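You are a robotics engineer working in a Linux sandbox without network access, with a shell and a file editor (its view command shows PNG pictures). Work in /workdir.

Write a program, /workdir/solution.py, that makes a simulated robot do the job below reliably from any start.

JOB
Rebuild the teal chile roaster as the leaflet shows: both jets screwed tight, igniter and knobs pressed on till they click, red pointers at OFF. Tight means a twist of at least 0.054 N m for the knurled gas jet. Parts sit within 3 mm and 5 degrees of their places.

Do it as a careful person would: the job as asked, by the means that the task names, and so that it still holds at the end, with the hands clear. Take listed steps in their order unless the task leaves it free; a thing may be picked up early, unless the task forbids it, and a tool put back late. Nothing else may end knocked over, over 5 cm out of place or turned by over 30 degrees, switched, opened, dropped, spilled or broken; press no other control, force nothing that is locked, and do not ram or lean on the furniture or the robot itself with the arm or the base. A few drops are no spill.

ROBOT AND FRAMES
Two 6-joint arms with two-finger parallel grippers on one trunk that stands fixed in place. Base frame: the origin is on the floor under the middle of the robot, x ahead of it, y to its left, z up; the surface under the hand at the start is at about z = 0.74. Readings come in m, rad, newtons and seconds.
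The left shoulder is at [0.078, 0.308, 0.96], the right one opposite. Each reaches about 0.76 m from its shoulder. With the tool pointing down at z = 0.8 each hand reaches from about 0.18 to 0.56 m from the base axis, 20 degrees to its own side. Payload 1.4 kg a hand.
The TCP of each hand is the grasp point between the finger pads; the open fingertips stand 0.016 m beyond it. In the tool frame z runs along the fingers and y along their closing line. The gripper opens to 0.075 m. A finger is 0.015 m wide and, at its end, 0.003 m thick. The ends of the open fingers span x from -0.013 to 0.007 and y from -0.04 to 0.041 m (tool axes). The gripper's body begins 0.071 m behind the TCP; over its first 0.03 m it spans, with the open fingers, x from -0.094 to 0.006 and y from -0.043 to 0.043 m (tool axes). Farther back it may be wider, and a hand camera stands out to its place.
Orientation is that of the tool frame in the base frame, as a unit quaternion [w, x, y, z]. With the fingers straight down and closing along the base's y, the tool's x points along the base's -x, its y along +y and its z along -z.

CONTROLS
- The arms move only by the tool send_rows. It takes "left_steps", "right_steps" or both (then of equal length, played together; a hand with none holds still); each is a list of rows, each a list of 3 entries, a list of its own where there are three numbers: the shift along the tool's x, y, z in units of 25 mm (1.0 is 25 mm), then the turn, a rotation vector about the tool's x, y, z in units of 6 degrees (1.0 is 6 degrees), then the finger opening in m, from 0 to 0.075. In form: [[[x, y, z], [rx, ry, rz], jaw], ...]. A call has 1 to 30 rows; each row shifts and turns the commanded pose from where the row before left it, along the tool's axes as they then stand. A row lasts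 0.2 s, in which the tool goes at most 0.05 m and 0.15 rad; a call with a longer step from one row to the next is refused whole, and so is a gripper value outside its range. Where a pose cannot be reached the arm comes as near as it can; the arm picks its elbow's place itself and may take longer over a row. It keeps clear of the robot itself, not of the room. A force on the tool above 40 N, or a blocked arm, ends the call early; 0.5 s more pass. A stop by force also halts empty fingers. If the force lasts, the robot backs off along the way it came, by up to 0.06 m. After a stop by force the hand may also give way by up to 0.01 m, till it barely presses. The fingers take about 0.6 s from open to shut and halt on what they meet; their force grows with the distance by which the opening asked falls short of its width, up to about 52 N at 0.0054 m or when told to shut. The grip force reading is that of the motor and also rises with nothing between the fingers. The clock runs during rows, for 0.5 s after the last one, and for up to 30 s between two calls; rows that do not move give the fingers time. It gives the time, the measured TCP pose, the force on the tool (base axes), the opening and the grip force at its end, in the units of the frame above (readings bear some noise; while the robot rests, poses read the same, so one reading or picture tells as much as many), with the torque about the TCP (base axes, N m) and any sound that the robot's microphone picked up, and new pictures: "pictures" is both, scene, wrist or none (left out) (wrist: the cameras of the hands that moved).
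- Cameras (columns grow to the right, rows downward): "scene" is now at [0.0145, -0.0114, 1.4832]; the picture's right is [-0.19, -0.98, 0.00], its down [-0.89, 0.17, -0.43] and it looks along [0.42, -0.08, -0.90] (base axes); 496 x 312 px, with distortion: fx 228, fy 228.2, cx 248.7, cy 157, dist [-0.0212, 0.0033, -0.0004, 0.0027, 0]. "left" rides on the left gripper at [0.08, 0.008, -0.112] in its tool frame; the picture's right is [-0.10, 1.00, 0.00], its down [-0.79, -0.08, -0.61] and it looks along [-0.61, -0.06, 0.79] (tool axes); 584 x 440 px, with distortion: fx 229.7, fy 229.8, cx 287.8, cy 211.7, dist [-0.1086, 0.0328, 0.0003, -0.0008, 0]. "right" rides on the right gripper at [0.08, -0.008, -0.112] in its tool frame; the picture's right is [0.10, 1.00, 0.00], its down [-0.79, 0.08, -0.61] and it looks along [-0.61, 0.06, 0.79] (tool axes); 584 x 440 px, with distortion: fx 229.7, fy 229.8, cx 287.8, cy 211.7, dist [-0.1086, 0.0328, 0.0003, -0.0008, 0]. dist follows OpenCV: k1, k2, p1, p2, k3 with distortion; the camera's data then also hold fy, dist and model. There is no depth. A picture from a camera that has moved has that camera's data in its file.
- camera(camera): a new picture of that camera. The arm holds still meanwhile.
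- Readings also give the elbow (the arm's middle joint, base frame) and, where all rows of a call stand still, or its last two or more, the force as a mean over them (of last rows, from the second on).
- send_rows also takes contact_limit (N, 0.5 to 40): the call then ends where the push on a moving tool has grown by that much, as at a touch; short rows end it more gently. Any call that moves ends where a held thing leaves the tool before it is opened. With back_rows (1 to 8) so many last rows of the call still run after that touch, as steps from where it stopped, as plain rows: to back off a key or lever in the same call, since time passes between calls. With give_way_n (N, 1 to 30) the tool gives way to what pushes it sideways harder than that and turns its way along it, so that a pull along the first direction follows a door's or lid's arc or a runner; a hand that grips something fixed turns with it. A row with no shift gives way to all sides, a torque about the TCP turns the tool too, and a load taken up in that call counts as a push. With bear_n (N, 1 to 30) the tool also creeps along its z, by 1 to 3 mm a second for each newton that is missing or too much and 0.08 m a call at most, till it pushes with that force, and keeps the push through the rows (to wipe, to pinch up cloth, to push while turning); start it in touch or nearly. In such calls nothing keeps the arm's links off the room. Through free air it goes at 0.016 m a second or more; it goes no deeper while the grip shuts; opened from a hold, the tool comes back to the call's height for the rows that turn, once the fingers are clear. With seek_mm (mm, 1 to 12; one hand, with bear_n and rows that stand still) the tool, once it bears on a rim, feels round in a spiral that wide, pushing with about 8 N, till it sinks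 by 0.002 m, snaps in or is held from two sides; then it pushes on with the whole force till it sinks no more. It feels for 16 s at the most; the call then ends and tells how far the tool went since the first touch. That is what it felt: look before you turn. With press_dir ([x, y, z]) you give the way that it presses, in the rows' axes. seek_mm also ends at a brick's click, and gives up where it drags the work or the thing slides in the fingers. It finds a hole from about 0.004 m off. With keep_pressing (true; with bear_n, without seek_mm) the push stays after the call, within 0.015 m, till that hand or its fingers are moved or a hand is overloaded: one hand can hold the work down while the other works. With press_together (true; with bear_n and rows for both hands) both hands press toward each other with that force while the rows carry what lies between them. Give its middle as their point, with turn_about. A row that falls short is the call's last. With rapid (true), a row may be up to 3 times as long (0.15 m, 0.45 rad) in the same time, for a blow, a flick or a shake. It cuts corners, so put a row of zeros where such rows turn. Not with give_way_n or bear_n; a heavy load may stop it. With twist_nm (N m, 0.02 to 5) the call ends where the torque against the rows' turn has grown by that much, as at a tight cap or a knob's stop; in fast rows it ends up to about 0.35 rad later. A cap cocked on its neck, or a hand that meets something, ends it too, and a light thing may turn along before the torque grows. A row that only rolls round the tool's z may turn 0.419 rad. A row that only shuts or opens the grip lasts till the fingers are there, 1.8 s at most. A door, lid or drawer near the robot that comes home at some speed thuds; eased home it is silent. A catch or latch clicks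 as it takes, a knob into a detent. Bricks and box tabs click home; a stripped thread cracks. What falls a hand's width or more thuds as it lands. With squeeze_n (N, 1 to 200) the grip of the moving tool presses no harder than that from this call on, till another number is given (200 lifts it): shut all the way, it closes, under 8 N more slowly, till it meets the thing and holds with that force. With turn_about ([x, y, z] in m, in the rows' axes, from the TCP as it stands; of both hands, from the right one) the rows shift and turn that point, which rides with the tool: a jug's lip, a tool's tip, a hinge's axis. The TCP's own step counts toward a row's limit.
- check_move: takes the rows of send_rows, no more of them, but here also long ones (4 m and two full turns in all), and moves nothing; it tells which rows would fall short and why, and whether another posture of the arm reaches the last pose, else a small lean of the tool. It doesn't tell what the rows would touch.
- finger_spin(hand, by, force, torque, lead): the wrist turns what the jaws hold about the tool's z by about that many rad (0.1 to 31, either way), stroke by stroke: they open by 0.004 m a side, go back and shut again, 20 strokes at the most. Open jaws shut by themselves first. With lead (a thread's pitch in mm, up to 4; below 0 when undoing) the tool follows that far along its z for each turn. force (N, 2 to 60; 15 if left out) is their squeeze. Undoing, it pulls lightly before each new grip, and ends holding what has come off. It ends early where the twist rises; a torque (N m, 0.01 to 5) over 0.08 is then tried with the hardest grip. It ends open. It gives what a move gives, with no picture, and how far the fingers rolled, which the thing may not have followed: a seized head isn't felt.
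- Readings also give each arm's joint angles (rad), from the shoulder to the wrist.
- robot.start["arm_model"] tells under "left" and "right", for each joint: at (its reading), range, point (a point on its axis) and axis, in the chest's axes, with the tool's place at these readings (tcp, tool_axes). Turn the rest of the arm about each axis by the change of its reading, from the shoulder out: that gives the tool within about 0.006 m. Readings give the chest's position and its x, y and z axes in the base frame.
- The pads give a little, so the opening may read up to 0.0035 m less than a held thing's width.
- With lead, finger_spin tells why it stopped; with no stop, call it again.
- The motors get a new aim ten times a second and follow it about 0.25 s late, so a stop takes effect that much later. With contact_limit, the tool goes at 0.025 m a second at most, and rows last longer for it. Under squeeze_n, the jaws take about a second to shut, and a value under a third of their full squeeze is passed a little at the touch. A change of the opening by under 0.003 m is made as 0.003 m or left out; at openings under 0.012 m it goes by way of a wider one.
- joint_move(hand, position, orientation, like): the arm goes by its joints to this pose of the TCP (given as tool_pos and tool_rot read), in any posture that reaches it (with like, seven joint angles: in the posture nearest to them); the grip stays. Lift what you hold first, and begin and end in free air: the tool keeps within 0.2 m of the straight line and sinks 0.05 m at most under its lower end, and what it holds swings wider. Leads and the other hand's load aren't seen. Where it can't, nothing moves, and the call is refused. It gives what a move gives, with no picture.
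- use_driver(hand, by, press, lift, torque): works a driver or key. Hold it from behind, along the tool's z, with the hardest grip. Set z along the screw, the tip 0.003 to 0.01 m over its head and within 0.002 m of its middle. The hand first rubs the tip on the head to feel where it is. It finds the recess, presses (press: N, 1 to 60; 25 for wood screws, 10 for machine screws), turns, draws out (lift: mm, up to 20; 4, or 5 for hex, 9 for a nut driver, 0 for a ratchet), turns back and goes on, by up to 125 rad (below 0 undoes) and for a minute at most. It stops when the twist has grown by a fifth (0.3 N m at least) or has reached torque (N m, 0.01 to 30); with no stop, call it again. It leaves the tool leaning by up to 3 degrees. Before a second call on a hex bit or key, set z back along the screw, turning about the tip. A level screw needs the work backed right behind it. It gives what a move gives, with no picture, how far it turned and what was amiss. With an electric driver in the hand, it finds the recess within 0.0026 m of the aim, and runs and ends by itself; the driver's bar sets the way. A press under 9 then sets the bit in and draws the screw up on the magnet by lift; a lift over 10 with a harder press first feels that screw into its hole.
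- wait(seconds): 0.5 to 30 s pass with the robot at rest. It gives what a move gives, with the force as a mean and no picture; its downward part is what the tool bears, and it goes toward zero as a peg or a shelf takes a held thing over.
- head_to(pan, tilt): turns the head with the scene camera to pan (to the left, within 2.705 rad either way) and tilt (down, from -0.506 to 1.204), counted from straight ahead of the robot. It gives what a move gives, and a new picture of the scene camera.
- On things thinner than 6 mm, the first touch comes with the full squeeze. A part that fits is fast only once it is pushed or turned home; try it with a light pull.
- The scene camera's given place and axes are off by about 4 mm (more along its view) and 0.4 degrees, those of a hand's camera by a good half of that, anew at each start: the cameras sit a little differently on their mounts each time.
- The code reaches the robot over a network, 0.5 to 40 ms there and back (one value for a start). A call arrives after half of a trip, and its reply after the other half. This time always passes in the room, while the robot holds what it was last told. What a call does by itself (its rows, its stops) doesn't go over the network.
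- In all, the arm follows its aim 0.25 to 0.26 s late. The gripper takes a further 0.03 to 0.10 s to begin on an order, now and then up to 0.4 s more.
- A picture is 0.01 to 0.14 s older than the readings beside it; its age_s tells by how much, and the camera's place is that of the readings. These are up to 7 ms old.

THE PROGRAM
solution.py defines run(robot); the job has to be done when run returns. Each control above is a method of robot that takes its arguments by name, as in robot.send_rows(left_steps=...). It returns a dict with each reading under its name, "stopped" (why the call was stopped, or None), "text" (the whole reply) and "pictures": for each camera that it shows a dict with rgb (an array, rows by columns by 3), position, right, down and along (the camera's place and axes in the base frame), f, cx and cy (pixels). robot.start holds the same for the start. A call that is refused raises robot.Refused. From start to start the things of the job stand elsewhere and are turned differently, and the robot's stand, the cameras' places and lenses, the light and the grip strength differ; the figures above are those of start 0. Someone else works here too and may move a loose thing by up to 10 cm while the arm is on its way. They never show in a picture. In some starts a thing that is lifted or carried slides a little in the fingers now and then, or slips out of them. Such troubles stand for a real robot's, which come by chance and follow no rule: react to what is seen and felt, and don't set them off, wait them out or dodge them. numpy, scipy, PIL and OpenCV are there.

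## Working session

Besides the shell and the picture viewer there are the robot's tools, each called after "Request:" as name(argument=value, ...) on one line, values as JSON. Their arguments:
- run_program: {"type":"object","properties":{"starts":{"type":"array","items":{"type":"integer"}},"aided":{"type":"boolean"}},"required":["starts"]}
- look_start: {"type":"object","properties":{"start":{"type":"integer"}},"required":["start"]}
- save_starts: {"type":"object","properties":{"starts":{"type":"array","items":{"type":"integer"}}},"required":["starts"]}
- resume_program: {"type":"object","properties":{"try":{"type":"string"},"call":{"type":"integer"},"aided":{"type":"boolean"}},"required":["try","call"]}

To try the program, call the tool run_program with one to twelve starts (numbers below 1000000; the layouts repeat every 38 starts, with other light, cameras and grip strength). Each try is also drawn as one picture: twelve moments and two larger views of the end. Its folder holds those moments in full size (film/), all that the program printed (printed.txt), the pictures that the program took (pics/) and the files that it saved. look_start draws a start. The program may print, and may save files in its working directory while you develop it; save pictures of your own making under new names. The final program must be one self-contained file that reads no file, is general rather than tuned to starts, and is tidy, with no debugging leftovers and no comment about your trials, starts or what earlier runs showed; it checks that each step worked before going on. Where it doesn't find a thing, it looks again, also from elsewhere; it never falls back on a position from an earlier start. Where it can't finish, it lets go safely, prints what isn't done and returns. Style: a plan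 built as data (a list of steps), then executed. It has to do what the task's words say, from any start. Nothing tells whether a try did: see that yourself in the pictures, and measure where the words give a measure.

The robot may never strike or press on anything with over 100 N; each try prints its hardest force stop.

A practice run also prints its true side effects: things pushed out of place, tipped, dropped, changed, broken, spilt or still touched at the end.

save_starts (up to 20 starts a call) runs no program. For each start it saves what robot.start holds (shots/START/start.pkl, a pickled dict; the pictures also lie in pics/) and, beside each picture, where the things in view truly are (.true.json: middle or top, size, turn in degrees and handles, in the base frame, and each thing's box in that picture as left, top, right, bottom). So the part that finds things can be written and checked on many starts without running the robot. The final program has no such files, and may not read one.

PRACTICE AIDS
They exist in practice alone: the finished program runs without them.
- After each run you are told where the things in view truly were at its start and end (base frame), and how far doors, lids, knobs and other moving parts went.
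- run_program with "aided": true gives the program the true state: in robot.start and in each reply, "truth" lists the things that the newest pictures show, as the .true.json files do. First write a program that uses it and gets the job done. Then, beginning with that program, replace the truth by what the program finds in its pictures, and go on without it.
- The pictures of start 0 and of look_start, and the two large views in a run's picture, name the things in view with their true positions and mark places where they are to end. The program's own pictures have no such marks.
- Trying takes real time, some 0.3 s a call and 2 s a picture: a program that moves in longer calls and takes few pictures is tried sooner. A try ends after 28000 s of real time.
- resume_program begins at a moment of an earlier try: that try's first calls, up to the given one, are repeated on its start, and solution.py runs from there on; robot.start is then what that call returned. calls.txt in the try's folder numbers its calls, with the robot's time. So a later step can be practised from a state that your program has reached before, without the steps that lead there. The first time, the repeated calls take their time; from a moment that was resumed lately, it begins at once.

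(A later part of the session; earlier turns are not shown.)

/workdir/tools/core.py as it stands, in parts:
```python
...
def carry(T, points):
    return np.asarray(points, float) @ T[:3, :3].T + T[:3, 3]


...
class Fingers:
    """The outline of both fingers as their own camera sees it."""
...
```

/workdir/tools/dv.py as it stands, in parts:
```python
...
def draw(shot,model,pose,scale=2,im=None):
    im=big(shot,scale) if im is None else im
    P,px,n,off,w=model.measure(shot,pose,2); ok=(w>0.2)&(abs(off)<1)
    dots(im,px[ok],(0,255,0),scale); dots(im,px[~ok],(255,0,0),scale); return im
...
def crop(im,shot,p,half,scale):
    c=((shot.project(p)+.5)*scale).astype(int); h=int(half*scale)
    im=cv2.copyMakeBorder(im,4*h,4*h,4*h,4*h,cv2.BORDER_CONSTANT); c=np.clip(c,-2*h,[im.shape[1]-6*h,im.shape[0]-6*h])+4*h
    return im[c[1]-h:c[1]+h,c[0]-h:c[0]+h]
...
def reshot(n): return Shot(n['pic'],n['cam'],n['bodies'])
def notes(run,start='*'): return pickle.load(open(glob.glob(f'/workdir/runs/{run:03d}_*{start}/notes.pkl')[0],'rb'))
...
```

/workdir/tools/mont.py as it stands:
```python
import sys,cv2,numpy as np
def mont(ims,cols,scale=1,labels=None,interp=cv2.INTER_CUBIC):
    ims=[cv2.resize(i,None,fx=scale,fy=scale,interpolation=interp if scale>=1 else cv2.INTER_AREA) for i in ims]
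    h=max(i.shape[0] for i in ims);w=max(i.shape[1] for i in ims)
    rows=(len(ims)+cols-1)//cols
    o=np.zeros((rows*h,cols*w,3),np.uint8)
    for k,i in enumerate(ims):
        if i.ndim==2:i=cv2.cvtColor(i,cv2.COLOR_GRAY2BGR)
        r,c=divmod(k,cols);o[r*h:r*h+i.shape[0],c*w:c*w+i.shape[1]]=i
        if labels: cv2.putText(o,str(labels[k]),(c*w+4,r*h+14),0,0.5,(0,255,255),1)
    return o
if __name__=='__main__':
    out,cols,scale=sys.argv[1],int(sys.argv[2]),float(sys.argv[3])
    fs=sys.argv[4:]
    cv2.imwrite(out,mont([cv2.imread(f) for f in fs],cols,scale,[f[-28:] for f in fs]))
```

Request:
run_program(starts=[1,4,6,7,9,11,12,17], aided=true)

```text
start 1: the program ran to its end; ended at 92 s after 66 calls; force stops 0; side effects: none; picture: runs/032_start1/film.png
truly, at the start (base frame, m): chile roaster middle [0.61, 0.001, 0.779], turned -90.0 degrees; burner body middle [0.763, 0.207, 0.767], turned -91.0 degrees; large flame ring middle [0.718, 0.36, 0.753], turned -88.0 degrees; large flame cover middle [0.548, 0.365, 0.752], turned -90.0 degrees; small flame ring middle [0.6, 0.181, 0.753], turned 127.0 degrees; small flame cover middle [0.401, 0.355, 0.747], turned -110.0 degrees; pan support middle [0.514, -0.285, 0.784], turned -180.0 degrees; pan support middle [0.514, -0.325, 0.784], turned -180.0 degrees; pan support middle [0.514, -0.365, 0.784], turned -180.0 degrees; pan support middle [0.514, -0.405, 0.784], turned -180.0 degrees; roasting screen middle [0.672, -0.3, 0.758], turned -90.0 degrees; knurled gas jet middle [0.472, -0.185, 0.77], turned -90.0 degrees; knurled gas jet middle [0.518, -0.185, 0.77], turned -90.0 degrees; spark igniter middle [0.443, -0.264, 0.746], turned 89.0 degrees; gas knob middle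 [0.524, 0.19, 0.76], turned -151.0 degrees; gas knob middle [0.495, 0.259, 0.76], turned -125.0 degrees
truly, at the end (base frame, m): chile roaster middle [0.61, 0.001, 0.779], turned -90.0 degrees; burner body middle [0.763, 0.207, 0.767], turned -91.0 degrees; large flame ring middle [0.718, 0.36, 0.753], turned -88.0 degrees; large flame cover middle [0.548, 0.365, 0.752], turned -90.0 degrees; small flame ring middle [0.6, 0.181, 0.753], turned 127.0 degrees; small flame cover middle [0.401, 0.355, 0.747], turned -110.0 degrees; pan support middle [0.514, -0.285, 0.784], turned -180.0 degrees; pan support middle [0.514, -0.325, 0.784], turned -180.0 degrees; pan support middle [0.514, -0.365, 0.784], turned -180.0 degrees; pan support middle [0.514, -0.405, 0.784], turned -180.0 degrees; roasting screen middle [0.672, -0.3, 0.758], turned -90.0 degrees; knurled gas jet middle [0.472, -0.185, 0.77], turned -90.0 degrees; knurled gas jet middle [0.518, -0.185, 0.77], turned -90.0 degrees; spark igniter middle [0.443, -0.264, 0.746], turned 89.0 degrees; gas knob middle [0.524, 0.19, 0.76], turned -151.0 degrees; gas knob middle [0.495, 0.259, 0.76], turned -125.0 degrees
#3 t5 fingers (260.4 301.6 911.6 | yaw 63.5 tilt 0.2) score 0.76 n 96 [-1.   0.4  1.1]
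#6 t10 roaster (640.6 -11.1 812.6 | yaw 2.9 tilt 3.8) score 0.79 n 404 (7.6 -12.1 12.6 | -2.7 -2.6 2.9)
#9 t15 roaster (622.9 7.9 788.2 | yaw 0.8 tilt 2.4) score 0.81 n 382 (-10.1 6.9 -11.8 | 2.3 0.6 0.7)
#12 t20 roaster (631.8 5.0 797.7 | yaw -0.1 tilt 0.5) score 0.71 n 214 (-2.8 12.0 -2.3 | 0.5 0.1 -0.2)
#15 t24 roaster (626.8 -0.0 795.9 | yaw -0.2 tilt 0.4) score 0.71 n 283 (-8.2 -0.0 -4.1 | 0.3 0.3 -0.6)
#39 t59 fingers (262.1 -300.7 913.4 | yaw -161.8 tilt 0.3) score 0.79 n 96 [0.5 0.1 0.9]
#42 t64 roaster (636.4 8.9 805.1 | yaw 0.6 tilt 1.8) score 0.74 n 402 (1.1 9.1 5.1 | -0.6 -1.7 0.3)
#45 t69 roaster (636.1 -1.3 801.1 | yaw 0.0 tilt 1.2) score 0.78 n 366 (0.8 -1.3 1.1 | -1.1 0.3 -0.3)
#48 t74 roaster (632.1 -1.2 796.6 | yaw 0.2 tilt 0.7) score 0.64 n 269 (-3.0 -1.2 -3.4 | 0.2 0.7 -0.1)
#51 t78 roaster (632.2 -0.6 797.3 | yaw 0.4 tilt 0.3) score 0.71 n 154 (-2.8 -0.6 -2.7 | -0.3 -0.0 0.2)

start 4: the program crashed; ended at 68 s after 45 calls; force stops 0; side effects: none; picture: runs/032_start4/film.png
truly, at the start (base frame, m): chile roaster middle [0.56, -0.014, 0.779], turned -89.0 degrees; burner body middle [0.647, 0.221, 0.767], turned -90.0 degrees; large flame ring middle [0.709, 0.357, 0.753], turned 6.0 degrees; large flame cover middle [0.498, 0.365, 0.752], turned -90.0 degrees; small flame ring middle [0.356, 0.309, 0.747], turned 1.0 degrees; small flame cover middle [0.52, 0.246, 0.753], turned -2.0 degrees; pan support middle [0.464, -0.285, 0.784], turned -180.0 degrees; pan support middle [0.464, -0.325, 0.784], turned -180.0 degrees; pan support middle [0.464, -0.365, 0.784], turned -180.0 degrees; pan support middle [0.464, -0.405, 0.784], turned -180.0 degrees; roasting screen middle [0.624, -0.306, 0.758], turned -91.0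 degrees; knurled gas jet middle [0.422, -0.185, 0.77], turned -90.0 degrees; knurled gas jet middle [0.468, -0.185, 0.77], turned -90.0 degrees; spark igniter middle [0.445, -0.235, 0.769], turned -90.0 degrees; gas knob middle [0.415, 0.187, 0.76], turned 160.0 degrees; gas knob middle [0.381, 0.25, 0.754], turned 9.0 degrees
truly, at the end (base frame, m): chile roaster middle [0.56, -0.014, 0.779], turned -89.0 degrees; burner body middle [0.647, 0.221, 0.767], turned -90.0 degrees; large flame ring middle [0.709, 0.357, 0.753], turned 6.0 degrees; large flame cover middle [0.498, 0.365, 0.752], turned -90.0 degrees; small flame ring middle [0.356, 0.309, 0.747], turned 1.0 degrees; small flame cover middle [0.52, 0.246, 0.753], turned -2.0 degrees; pan support middle [0.464, -0.285, 0.784], turned -180.0 degrees; pan support middle [0.464, -0.325, 0.784], turned -180.0 degrees; roasting screen middle [0.624, -0.306, 0.758], turned -91.0 degrees; knurled gas jet middle [0.422, -0.185, 0.77], turned -90.0 degrees; knurled gas jet middle [0.468, -0.185, 0.77], turned -90.0 degrees; spark igniter middle [0.445, -0.235, 0.769], turned -90.0 degrees; gas knob middle [0.415, 0.187, 0.76], turned 160.0 degrees; gas knob middle [0.381, 0.25, 0.754], turned 9.0 degrees; mill spindle middle [0.445, 0.498, 0.838], turned -90.0 degrees; parts stand middle [0.445, -0.295, 0.751], turned -90.0 degrees
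#5 t12 fingers (261.4 299.0 908.9 | yaw -38.9 tilt 0.3) score 0.92 n 96 [ 1.6 -1.7 -1.4]
#8 t17 roaster (586.2 -13.5 798.4 | yaw -0.5 tilt 1.8) score 0.82 n 383 (3.2 0.1 -1.6 | 1.8 -0.0 -1.5)
#11 t22 roaster (582.2 -11.7 801.3 | yaw 0.7 tilt 1.3) score 0.83 n 377 (-0.8 1.9 1.3 | 0.7 1.1 -0.3)
#14 t27 roaster (582.2 -14.8 794.8 | yaw 1.3 tilt 1.1) score 0.73 n 166 (-0.8 -1.2 -5.2 | 0.8 0.6 0.3)
#17 t31 roaster (580.9 -16.6 797.0 | yaw 0.7 tilt 0.4) score 0.83 n 325 (-2.1 -2.9 -3.0 | 0.3 0.2 -0.3)
#41 t63 fingers (255.7 -303.2 914.1 | yaw 9.3 tilt 0.3) score 0.67 n 96 [-2.8 -2.9  2.2]
#43 t65 fingers (256.8 -362.0 913.9 | yaw 155.6 tilt 0.4) score 0.73 n 96 [-2.8 -2.9  2.3]
#45 t68 fingers (257.4 -241.9 911.8 | yaw 84.1 tilt 0.4) score 0.71 n 96 [-2.7 -2.9  2.2]
Traceback (most recent call last):
  File "solution.py", line 19, in run
    b.place_lens(arm)
    ~~~~~~~~~~~~^^^^^
  File "/workdir/tools/core.py", line 827, in place_lens
    raise Trouble(f"the {arm.side} fingers can't be made out")
core.Trouble: the right fingers can't be made out

start 6: the program ran to its end; ended at 93 s after 67 calls; force stops 0; side effects: none; picture: runs/032_start6/film.png
truly, at the start (base frame, m): chile roaster middle [0.558, -0.006, 0.779], turned -92.0 degrees; burner body middle [0.72, 0.212, 0.767], turned 164.0 degrees; large flame ring middle [0.647, 0.367, 0.753], turned -90.0 degrees; large flame cover middle [0.498, 0.365, 0.752], turned -90.0 degrees; small flame ring middle [0.385, 0.387, 0.747], turned 158.0 degrees; small flame cover middle [0.489, 0.259, 0.753], turned 175.0 degrees; pan support middle [0.466, -0.289, 0.784], turned -176.0 degrees; pan support middle [0.468, -0.329, 0.784], turned -176.0 degrees; pan support middle [0.47, -0.369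, 0.784], turned -176.0 degrees; pan support middle [0.473, -0.409, 0.784], turned -176.0 degrees; roasting screen middle [0.622, -0.3, 0.758], turned -90.0 degrees; knurled gas jet middle [0.418, -0.192, 0.77], turned -86.0 degrees; knurled gas jet middle [0.463, -0.189, 0.77], turned -86.0 degrees; gas knob middle [0.521, 0.198, 0.76], turned 7.0 degrees; gas knob middle [0.382, 0.281, 0.754], turned 124.0 degrees; mill spindle middle [0.445, 0.498, 0.838], turned -90.0 degrees
truly, at the end (base frame, m): chile roaster middle [0.558, -0.006, 0.779], turned -92.0 degrees; burner body middle [0.72, 0.212, 0.767], turned 164.0 degrees; large flame ring middle [0.647, 0.367, 0.753], turned -90.0 degrees; large flame cover middle [0.498, 0.365, 0.752], turned -90.0 degrees; small flame ring middle [0.385, 0.387, 0.747], turned 158.0 degrees; small flame cover middle [0.489, 0.259, 0.753], turned 175.0 degrees; pan support middle [0.466, -0.289, 0.784], turned -176.0 degrees; pan support middle [0.468, -0.329, 0.784], turned -176.0 degrees; pan support middle [0.47, -0.369, 0.784], turned -176.0 degrees; pan support middle [0.473, -0.409, 0.784], turned -176.0 degrees; roasting screen middle [0.622, -0.3, 0.758], turned -90.0 degrees; knurled gas jet middle [0.418, -0.192, 0.77], turned -86.0 degrees; knurled gas jet middle [0.463, -0.189, 0.77], turned -86.0 degrees; spark igniter middle [0.5, -0.221, 0.746], turned -39.0 degrees; gas knob middle [0.521, 0.198, 0.76], turned 7.0 degrees; gas knob middle [0.382, 0.281, 0.754], turned 124.0 degrees
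#4 t7 fingers (261.1 295.2 913.1 | yaw 63.2 tilt 0.3) score 0.87 n 96 [ 2.8 -0.4  0.9]
#7 t12 roaster (583.1 13.8 777.6 | yaw -5.2 tilt 8.5) score 0.87 n 348 (2.2 20.6 -22.4 | 6.2 5.8 -3.2)
#10 t17 roaster (578.4 -11.9 784.8 | yaw -4.8 tilt 6.2) score 0.85 n 392 (-2.6 -5.1 -15.2 | -0.3 6.2 -2.8)
#13 t23 roaster (612.3 -26.5 796.6 | yaw -1.1 tilt 1.3) score 0.72 n 186 (11.9 -15.7 -3.4 | 0.8 1.0 2.1)
#16 t26 roaster (621.8 -48.0 807.7 | yaw -4.0 tilt 0.9) score 0.38 n 341 (8.3 -20.2 7.7 | -0.3 -0.8 -3.1)
#40 t59 fingers (261.1 -299.9 911.5 | yaw -57.7 tilt 0.5) score 0.85 n 96 [-0.8  0.2 -0.3]
#43 t64 roaster (582.4 -5.7 799.6 | yaw -2.7 tilt 0.7) score 0.80 n 363 (-31.1 22.0 -0.4 | -0.5 0.5 -1.7)
#46 t69 roaster (609.2 -22.6 799.9 | yaw -2.1 tilt 1.8) score 0.85 n 374 (-1.0 4.0 -0.1 | -1.7 0.4 -0.7)
#49 t75 roaster (599.7 -20.6 802.9 | yaw -2.4 tilt 1.1) score 0.89 n 320 (-6.6 5.2 2.9 | 1.1 0.1 -0.4)
#52 t79 roaster (601.0 -25.7 797.3 | yaw -2.9 tilt 0.3) score 0.91 n 121 (-2.4 -1.8 -2.7 | -0.2 -0.2 -0.1)

start 7: the program ran to its end; ended at 85 s after 66 calls; force stops 0; side effects: none; picture: runs/032_start7/film.png
truly, at the start (base frame, m): chile roaster middle [0.611, 0.06, 0.779], turned -89.0 degrees; burner body middle [0.697, 0.271, 0.767], turned -90.0 degrees; large flame ring middle [0.697, 0.417, 0.753], turned -90.0 degrees; large flame cover middle [0.499, 0.435, 0.752], turned -180.0 degrees; small flame ring middle [0.58, 0.233, 0.753], turned -90.0 degrees; small flame cover middle [0.58, 0.305, 0.753], turned -90.0 degrees; pan support middle [0.522, -0.222, 0.784], turned 177.0 degrees; pan support middle [0.52, -0.262, 0.784], turned 177.0 degrees; pan support middle [0.518, -0.302, 0.784], turned 177.0 degrees; pan support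 middle [0.516, -0.342, 0.784], turned 177.0 degrees; roasting screen middle [0.672, -0.25, 0.758], turned -90.0 degrees; knurled gas jet middle [0.484, -0.12, 0.77], turned -93.0 degrees; knurled gas jet middle [0.53, -0.123, 0.77], turned -93.0 degrees; spark igniter middle [0.505, -0.171, 0.769], turned -93.0 degrees; gas knob middle [0.432, 0.249, 0.754], turned -8.0 degrees; gas knob middle [0.44, 0.324, 0.756], turned 50.0 degrees
truly, at the end (base frame, m): chile roaster middle [0.611, 0.06, 0.779], turned -89.0 degrees; burner body middle [0.697, 0.271, 0.767], turned -90.0 degrees; large flame ring middle [0.697, 0.417, 0.753], turned -90.0 degrees; large flame cover middle [0.499, 0.435, 0.752], turned -180.0 degrees; small flame ring middle [0.58, 0.233, 0.753], turned -90.0 degrees; small flame cover middle [0.58, 0.305, 0.753], turned -90.0 degrees; pan support middle [0.522, -0.222, 0.784], turned 177.0 degrees; pan support middle [0.52, -0.262, 0.784], turned 177.0 degrees; pan support middle [0.518, -0.302, 0.784], turned 177.0 degrees; pan support middle [0.516, -0.342, 0.784], turned 177.0 degrees; roasting screen middle [0.672, -0.25, 0.758], turned -90.0 degrees; knurled gas jet middle [0.484, -0.12, 0.77], turned -93.0 degrees; knurled gas jet middle [0.53, -0.123, 0.77], turned -93.0 degrees; spark igniter middle [0.505, -0.171, 0.769], turned -93.0 degrees; gas knob middle [0.432, 0.249, 0.754], turned -8.0 degrees; gas knob middle [0.44, 0.324, 0.756], turned 50.0 degrees
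#3 t5 fingers (260.9 303.2 909.6 | yaw 126.6 tilt 0.1) score 0.95 n 96 [-3.  -1.7 -0.4]
#6 t10 roaster (638.3 57.6 800.6 | yaw 0.1 tilt 1.0) score 0.62 n 376 (4.3 -2.8 0.6 | 0.8 -0.6 -0.9)
#9 t14 roaster (633.6 59.6 801.2 | yaw 1.0 tilt 1.2) score 0.85 n 368 (-0.4 -0.8 1.2 | 1.2 0.3 -0.0)
#12 t20 roaster (631.7 57.2 792.6 | yaw 1.0 tilt 1.1) score 0.70 n 180 (-2.3 -3.2 -7.4 | 0.8 0.8 -0.0)
#15 t24 roaster (633.2 57.0 799.4 | yaw 1.0 tilt 0.2) score 0.84 n 341 (-0.8 -3.3 -0.6 | 0.2 0.1 -0.1)
#39 t54 fingers (261.3 -298.1 914.4 | yaw -32.5 tilt 0.2) score 0.83 n 96 [1.3 1.2 1.9]
#42 t59 roaster (635.0 62.9 796.9 | yaw 1.4 tilt 1.6) score 0.81 n 397 (1.0 2.6 -3.1 | 0.7 1.4 0.3)
#45 t64 roaster (633.8 60.6 798.1 | yaw 1.9 tilt 1.0) score 0.85 n 374 (-0.2 0.3 -1.9 | 1.0 0.2 0.7)
#48 t69 roaster (633.1 57.3 795.7 | yaw 1.0 tilt 0.8) score 0.68 n 174 (-1.0 -3.0 -4.3 | -0.5 0.6 -0.2)
#51 t72 roaster (632.9 63.2 798.1 | yaw 1.7 tilt 0.6) score 0.65 n 199 (-1.3 3.0 -1.9 | -0.4 0.4 0.5)

start 9: the program crashed; ended at 62 s after 44 calls; force stops 0; side effects: none; picture: runs/032_start9/film.png
truly, at the start (base frame, m): chile roaster middle [0.512, -0.002, 0.779], turned 89.0 degrees; burner body middle [0.647, 0.221, 0.767], turned -90.0 degrees; large flame ring middle [0.647, 0.367, 0.753], turned -90.0 degrees; large flame cover middle [0.498, 0.365, 0.752], turned -90.0 degrees; small flame ring middle [0.53, 0.183, 0.753], turned -90.0 degrees; small flame cover middle [0.53, 0.255, 0.753], turned -90.0 degrees; pan support middle [0.464, -0.285, 0.784], turned 180.0 degrees; pan support middle [0.464, -0.325, 0.784], turned 180.0 degrees; pan support middle [0.464, -0.365, 0.784], turned 180.0 degrees; pan support middle [0.464, -0.405, 0.784],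 turned 180.0 degrees; roasting screen middle [0.62, -0.322, 0.758], turned -94.0 degrees; knurled gas jet middle [0.422, -0.185, 0.77], turned -90.0 degrees; knurled gas jet middle [0.468, -0.185, 0.77], turned -90.0 degrees; spark igniter middle [0.389, -0.239, 0.746], turned 137.0 degrees; gas knob middle [0.445, 0.187, 0.76], turned -65.0 degrees; gas knob middle [0.445, 0.259, 0.76], turned -125.0 degrees
truly, at the end (base frame, m): chile roaster middle [0.512, -0.002, 0.779], turned 89.0 degrees; burner body middle [0.647, 0.221, 0.767], turned -90.0 degrees; large flame ring middle [0.647, 0.367, 0.753], turned -90.0 degrees; large flame cover middle [0.498, 0.365, 0.752], turned -90.0 degrees; small flame ring middle [0.53, 0.183, 0.753], turned -90.0 degrees; small flame cover middle [0.53, 0.255, 0.753], turned -90.0 degrees; pan support middle [0.464, -0.285, 0.784], turned 180.0 degrees; pan support middle [0.464, -0.325, 0.784], turned 180.0 degrees; roasting screen middle [0.62, -0.322, 0.758], turned -94.0 degrees; knurled gas jet middle [0.422, -0.185, 0.77], turned -90.0 degrees; knurled gas jet middle [0.468, -0.185, 0.77], turned -90.0 degrees; spark igniter middle [0.389, -0.239, 0.746], turned 137.0 degrees; gas knob middle [0.445, 0.187, 0.76], turned -65.0 degrees; gas knob middle [0.445, 0.259, 0.76], turned -125.0 degrees; mill spindle middle [0.445, 0.498, 0.838], turned -90.0 degrees; parts stand middle [0.445, -0.295, 0.751], turned -90.0 degrees
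#4 t8 fingers (259.7 302.4 916.9 | yaw 32.5 tilt 0.1) score 0.86 n 96 [-1.2  0.6  3.9]
#7 t12 roaster (492.8 -16.2 805.0 | yaw 179.9 tilt 3.9) score 0.85 n 378 (3.8 -14.6 5.0 | -3.7 -1.1 0.9)
#10 t17 roaster (489.8 -2.9 799.5 | yaw 179.1 tilt 1.5) score 0.78 n 354 (0.8 -1.3 -0.5 | 0.0 -1.5 0.0)
#13 t23 roaster (488.2 -0.8 797.4 | yaw 179.1 tilt 0.1) score 0.94 n 127 (-0.8 0.7 -2.6 | 0.1 0.1 0.1)
#16 t26 roaster (486.0 -6.2 797.5 | yaw 178.9 tilt 0.8) score 0.87 n 291 (-2.9 -4.6 -2.5 | -0.6 0.5 -0.1)
#40 t57 fingers (257.7 -297.5 908.3 | yaw 74.0 tilt 0.3) score 0.63 n 96 [ 0.2 -1.7 -3.8]
#42 t59 fingers (259.3 -358.2 909.5 | yaw 160.9 tilt 0.2) score 0.65 n 96 [ 1.3 -1.7 -3.1]
#44 t62 fingers (258.1 -236.8 907.7 | yaw 96.7 tilt 0.7) score 0.60 n 96 [ 0.2 -1.8 -3.7]
Traceback (most recent call last):
  File "solution.py", line 19, in run
    b.place_lens(arm)
    ~~~~~~~~~~~~^^^^^
  File "/workdir/tools/core.py", line 827, in place_lens
    raise Trouble(f"the {arm.side} fingers can't be made out")
core.Trouble: the right fingers can't be made out

start 11: the program ran to its end; ended at 88 s after 66 calls; force stops 0; side effects: none; picture: runs/032_start11/film.png
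truly, at the start (base frame, m): chile roaster middle [0.568, -0.013, 0.779], turned -88.0 degrees; burner body middle [0.647, 0.221, 0.767], turned -90.0 degrees; large flame ring middle [0.63, 0.349, 0.753], turned -91.0 degrees; large flame cover middle [0.454, 0.371, 0.752], turned -87.0 degrees; small flame ring middle [0.53, 0.183, 0.753], turned -90.0 degrees; small flame cover middle [0.546, 0.245, 0.753], turned -173.0 degrees; pan support middle [0.464, -0.285, 0.784], turned -180.0 degrees; pan support middle [0.464, -0.325, 0.784], turned -180.0 degrees; pan support middle [0.464, -0.365, 0.784], turned -180.0 degrees; pan support middle [0.464, -0.405, 0.784], turned -180.0 degrees; roasting screen middle [0.626, -0.401, 0.758], turned 89.0 degrees; knurled gas jet middle [0.422, -0.185, 0.77], turned -90.0 degrees; knurled gas jet middle [0.468, -0.185, 0.77], turned -90.0 degrees; spark igniter middle [0.389, -0.229, 0.746], turned 139.0 degrees; gas knob middle [0.469, 0.174, 0.76], turned -133.0 degrees; gas knob middle [0.477, 0.26, 0.76], turned -178.0 degrees
truly, at the end (base frame, m): chile roaster middle [0.568, -0.013, 0.779], turned -88.0 degrees; burner body middle [0.647, 0.221, 0.767], turned -90.0 degrees; large flame ring middle [0.63, 0.349, 0.753], turned -91.0 degrees; large flame cover middle [0.454, 0.371, 0.752], turned -87.0 degrees; small flame ring middle [0.53, 0.183, 0.753], turned -90.0 degrees; small flame cover middle [0.546, 0.245, 0.753], turned -173.0 degrees; pan support middle [0.464, -0.285, 0.784], turned -180.0 degrees; pan support middle [0.464, -0.325, 0.784], turned -180.0 degrees; pan support middle [0.464, -0.365, 0.784], turned -180.0 degrees; pan support middle [0.464, -0.405, 0.784], turned -180.0 degrees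; roasting screen middle [0.626, -0.401, 0.758], turned 89.0 degrees; knurled gas jet middle [0.422, -0.185, 0.77], turned -90.0 degrees; knurled gas jet middle [0.468, -0.185, 0.77], turned -90.0 degrees; spark igniter middle [0.389, -0.229, 0.746], turned 139.0 degrees; gas knob middle [0.469, 0.174, 0.76], turned -133.0 degrees; gas knob middle [0.477, 0.26, 0.76], turned -178.0 degrees
#3 t5 fingers (259.6 298.5 908.2 | yaw 80.3 tilt 0.2) score 0.84 n 96 [ 4.3 -0.8 -2.7]
#6 t10 roaster (592.6 -20.1 804.4 | yaw 4.5 tilt 2.4) score 0.82 n 404 (1.6 -7.9 4.4 | -2.4 -0.3 2.5)
#9 t15 roaster (589.6 -11.0 799.3 | yaw 2.3 tilt 0.5) score 0.85 n 375 (-1.4 1.3 -0.7 | 0.2 -0.5 0.2)
#12 t20 roaster (588.8 -10.3 796.4 | yaw 2.1 tilt 0.5) score 0.76 n 176 (-2.1 1.8 -3.6 | 0.4 0.4 0.1)
#15 t24 roaster (590.2 -14.7 800.4 | yaw 1.9 tilt 0.0) score 0.78 n 324 (-0.7 -2.5 0.4 | 0.0 -0.0 -0.1)
#39 t54 fingers (258.3 -306.3 914.8 | yaw 20.8 tilt 0.1) score 0.82 n 96 [-5.8  1.2  3.3]
#42 t59 roaster (597.8 1.2 810.8 | yaw 5.6 tilt 4.2) score 0.80 n 390 (6.9 13.5 10.8 | -1.6 -3.9 3.4)
#45 t64 roaster (593.0 -14.7 802.5 | yaw 1.6 tilt 1.9) score 0.81 n 357 (2.1 -2.5 2.5 | -1.9 0.1 -0.5)
#48 t70 roaster (588.2 -14.0 795.5 | yaw 2.0 tilt 0.3) score 0.81 n 318 (-2.7 -1.8 -4.5 | 0.0 0.3 -0.1)
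#51 t73 roaster (587.6 -16.7 797.1 | yaw 2.0 tilt 0.6) score 0.74 n 78 (-3.3 -4.5 -2.9 | -0.3 0.5 -0.1)

start 12: the program ran to its end; ended at 96 s after 68 calls; force stops 0; side effects: none; picture: runs/032_start12/film.png
truly, at the start (base frame, m): chile roaster middle [0.573, -0.05, 0.779], turned -90.0 degrees; burner body middle [0.714, 0.18, 0.767], turned -4.0 degrees; large flame ring middle [0.647, 0.317, 0.753], turned -90.0 degrees; large flame cover middle [0.498, 0.315, 0.752], turned -90.0 degrees; small flame ring middle [0.53, 0.133, 0.753], turned -90.0 degrees; small flame cover middle [0.53, 0.205, 0.753], turned -90.0 degrees; pan support middle [0.464, -0.335, 0.784], turned -180.0 degrees; pan support middle [0.464, -0.375, 0.784], turned -180.0 degrees; pan support middle [0.464, -0.415, 0.784], turned -180.0 degrees; pan support middle [0.464, -0.455, 0.784], turned -180.0 degrees; roasting screen middle [0.623, -0.334, 0.758], turned -90.0 degrees; knurled gas jet middle [0.422, -0.235, 0.77], turned -90.0 degrees; knurled gas jet middle [0.468, -0.235, 0.77], turned -90.0 degrees; spark igniter middle [0.497, -0.293, 0.746], turned 75.0 degrees; gas knob middle [0.4, 0.128, 0.758], turned 127.0 degrees; gas knob middle [0.445, 0.209, 0.76], turned -125.0 degrees
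truly, at the end (base frame, m): chile roaster middle [0.573, -0.05, 0.779], turned -90.0 degrees; burner body middle [0.714, 0.18, 0.767], turned -4.0 degrees; large flame ring middle [0.647, 0.317, 0.753], turned -90.0 degrees; large flame cover middle [0.498, 0.315, 0.752], turned -90.0 degrees; small flame ring middle [0.53, 0.133, 0.753], turned -90.0 degrees; small flame cover middle [0.53, 0.205, 0.753], turned -90.0 degrees; pan support middle [0.464, -0.335, 0.784], turned -180.0 degrees; pan support middle [0.464, -0.375, 0.784], turned -180.0 degrees; pan support middle [0.464, -0.415, 0.784], turned -180.0 degrees; pan support middle [0.464, -0.455, 0.784], turned -180.0 degrees; roasting screen middle [0.623, -0.334, 0.758], turned -90.0 degrees; knurled gas jet middle [0.422, -0.235, 0.77], turned -90.0 degrees; knurled gas jet middle [0.468, -0.235, 0.77], turned -90.0 degrees; spark igniter middle [0.497, -0.293, 0.746], turned 75.0 degrees; gas knob middle [0.4, 0.128, 0.758], turned 127.0 degrees; gas knob middle [0.445, 0.209, 0.76], turned -125.0 degrees
#5 t11 fingers (260.2 298.7 913.3 | yaw 20.7 tilt 0.4) score 0.84 n 96 [1.1 1.  0.1]
#8 t16 roaster (600.2 -59.2 804.1 | yaw -1.9 tilt 1.8) score 0.81 n 406 (4.2 -9.2 4.1 | 0.3 -1.8 -1.9)
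#11 t21 roaster (597.2 -50.7 802.4 | yaw 0.2 tilt 0.9) score 0.84 n 373 (1.2 -0.7 2.4 | 0.8 -0.3 0.2)
#14 t27 roaster (594.9 -49.6 797.4 | yaw 0.0 tilt 0.2) score 0.70 n 210 (-1.1 0.4 -2.6 | 0.1 0.2 0.0)
#17 t30 roaster (595.2 -53.9 799.8 | yaw -0.1 tilt 0.2) score 0.73 n 248 (-0.8 -3.9 -0.2 | -0.1 0.2 -0.1)
#41 t63 fingers (258.8 -298.4 910.5 | yaw 33.6 tilt 0.7) score 0.79 n 96 [ 0.  -1.7 -2. ]
#44 t68 roaster (601.2 -42.1 804.8 | yaw -1.6 tilt 2.1) score 0.85 n 392 (5.2 8.0 4.8 | -0.1 -2.1 -1.7)
#47 t73 roaster (596.4 -52.1 801.7 | yaw -0.2 tilt 1.3) score 0.87 n 381 (0.5 -2.1 1.7 | -1.3 0.2 -0.3)
#50 t78 roaster (592.6 -51.5 794.6 | yaw -0.1 tilt 0.4) score 0.79 n 368 (-3.3 -1.4 -5.4 | 0.0 0.4 -0.1)
#53 t82 roaster (591.8 -53.3 796.6 | yaw 0.1 tilt 0.5) score 0.81 n 69 (-4.1 -3.2 -3.4 | -0.4 0.3 0.0)

start 17: the program ran to its end; ended at 94 s after 68 calls; force stops 0; side effects: none; picture: runs/032_start17/film.png
truly, at the start (base frame, m): chile roaster middle [0.573, 0.05, 0.779], turned -90.0 degrees; burner body middle [0.714, 0.255, 0.767], turned -100.0 degrees; large flame ring middle [0.696, 0.403, 0.753], turned -89.0 degrees; large flame cover middle [0.498, 0.415, 0.752], turned -90.0 degrees; small flame ring middle [0.51, 0.231, 0.753], turned -42.0 degrees; small flame cover middle [0.53, 0.305, 0.753], turned -90.0 degrees; pan support middle [0.464, -0.235, 0.784], turned -180.0 degrees; pan support middle [0.464, -0.275, 0.784], turned -180.0 degrees; pan support middle [0.464, -0.315, 0.784], turned -180.0 degrees; pan support middle [0.464, -0.355, 0.784], turned -180.0 degrees; roasting screen middle [0.624, -0.265, 0.758], turned -86.0 degrees; knurled gas jet middle [0.422, -0.135, 0.77], turned -90.0 degrees; knurled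 gas jet middle [0.468, -0.135, 0.77], turned -90.0 degrees; spark igniter middle [0.39, -0.222, 0.746], turned -113.0 degrees; gas knob middle [0.382, 0.245, 0.754], turned -53.0 degrees; gas knob middle [0.339, 0.35, 0.754], turned -158.0 degrees
truly, at the end (base frame, m): chile roaster middle [0.573, 0.05, 0.779], turned -90.0 degrees; burner body middle [0.714, 0.255, 0.767], turned -100.0 degrees; large flame ring middle [0.696, 0.403, 0.753], turned -89.0 degrees; large flame cover middle [0.498, 0.415, 0.752], turned -90.0 degrees; small flame ring middle [0.51, 0.231, 0.753], turned -42.0 degrees; small flame cover middle [0.53, 0.305, 0.753], turned -90.0 degrees; pan support middle [0.464, -0.235, 0.784], turned -180.0 degrees; pan support middle [0.464, -0.275, 0.784], turned -180.0 degrees; pan support middle [0.464, -0.315, 0.784], turned -180.0 degrees; pan support middle [0.464, -0.355, 0.784], turned -180.0 degrees; roasting screen middle [0.624, -0.265, 0.758], turned -86.0 degrees; knurled gas jet middle [0.422, -0.135, 0.77], turned -90.0 degrees; knurled gas jet middle [0.468, -0.135, 0.77], turned -90.0 degrees; spark igniter middle [0.39, -0.222, 0.746], turned -113.0 degrees; gas knob middle [0.382, 0.245, 0.754], turned -53.0 degrees; gas knob middle [0.339, 0.35, 0.754], turned -158.0 degrees
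#5 t11 fingers (259.7 295.4 910.7 | yaw 24.2 tilt 0.3) score 0.87 n 96 [ 2.7  1.8 -0.6]
#8 t16 roaster (594.2 45.7 797.4 | yaw -0.7 tilt 3.6) score 0.83 n 376 (-1.8 -4.3 -2.6 | -3.0 1.9 -0.7)
#11 t21 roaster (596.4 46.0 798.8 | yaw -0.4 tilt 2.3) score 0.89 n 385 (0.4 -4.0 -1.2 | -2.1 -0.9 -0.4)
#14 t26 roaster (597.9 47.2 796.1 | yaw 0.4 tilt 0.8) score 0.78 n 142 (1.9 -2.8 -3.9 | 0.7 0.4 0.5)
#17 t30 roaster (596.2 48.1 798.1 | yaw -0.2 tilt 0.2) score 0.84 n 364 (0.1 -1.8 -1.9 | 0.2 0.1 -0.1)
#41 t62 fingers (259.8 -298.3 914.4 | yaw 56.8 tilt 0.4) score 0.81 n 96 [ 0.6 -1.2  2.8]
#44 t67 roaster (598.6 55.0 799.5 | yaw 3.2 tilt 0.4) score 0.79 n 399 (2.5 5.1 -0.5 | -0.4 -0.1 3.3)
#47 t72 roaster (593.8 47.4 798.9 | yaw 0.0 tilt 1.2) score 0.83 n 354 (-2.3 -2.5 -1.1 | -0.3 1.1 0.1)
#50 t76 roaster (592.5 49.7 798.4 | yaw -0.0 tilt 0.6) score 0.77 n 254 (-3.7 -0.2 -1.6 | -0.1 0.6 0.0)
#53 t80 roaster (592.5 48.2 798.5 | yaw -0.0 tilt 0.5) score 0.77 n 136 (-3.6 -1.8 -1.5 | -0.4 0.3 0.1)
```

```bash
ls /workdir/runs | tail -9
```

```text
031_start2
032_start1
032_start11
032_start12
032_start17
032_start4
032_start6
032_start7
032_start9
```

```bash
cd /workdir; ls runs/032_start1/pics | head -12; cat runs/032_start1/pics/$(ls runs/032_start1/pics | grep 'left.json' | sed -n 2p); python - <<'E'
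import sys; sys.path.insert(0,'tools')
from dv import *
ims=[]
for s in(4,9,1,6):
    N=[n for n in notes(32,f'start{s}') if n['tag']=='fingers']; n=N[1] if s in(4,9) else N[0]; sh=reshot(n)
    ims.append(crop(draw(sh,Fingers(75),n['pose'],3),sh,carry(n['pose'],(0,0,-10)),130,3)[...,::-1])
cv2.imwrite('v/a.png',mont(ims,2,1))
E
```

```text
000_left.json
000_left.png
000_right.json
000_right.png
000_scene.json
000_scene.png
001_scene.json
001_scene.png
003_left.json
003_left.png
007_left.json
007_left.png
{"position": [0.2674, 0.3805, 1.023], "right": [0.9958, -0.0916, 0.0023], "down": [-0.0738, -0.7865, 0.6133], "along": [-0.0544, -0.6109, -0.7899], "f": 229.7, "cx": 287.8, "cy": 211.7, "fy": 229.8, "dist": [-0.1086, 0.0328, 0.0003, -0.0008, 0], "model": "radial", "age_s": 0.042}
```

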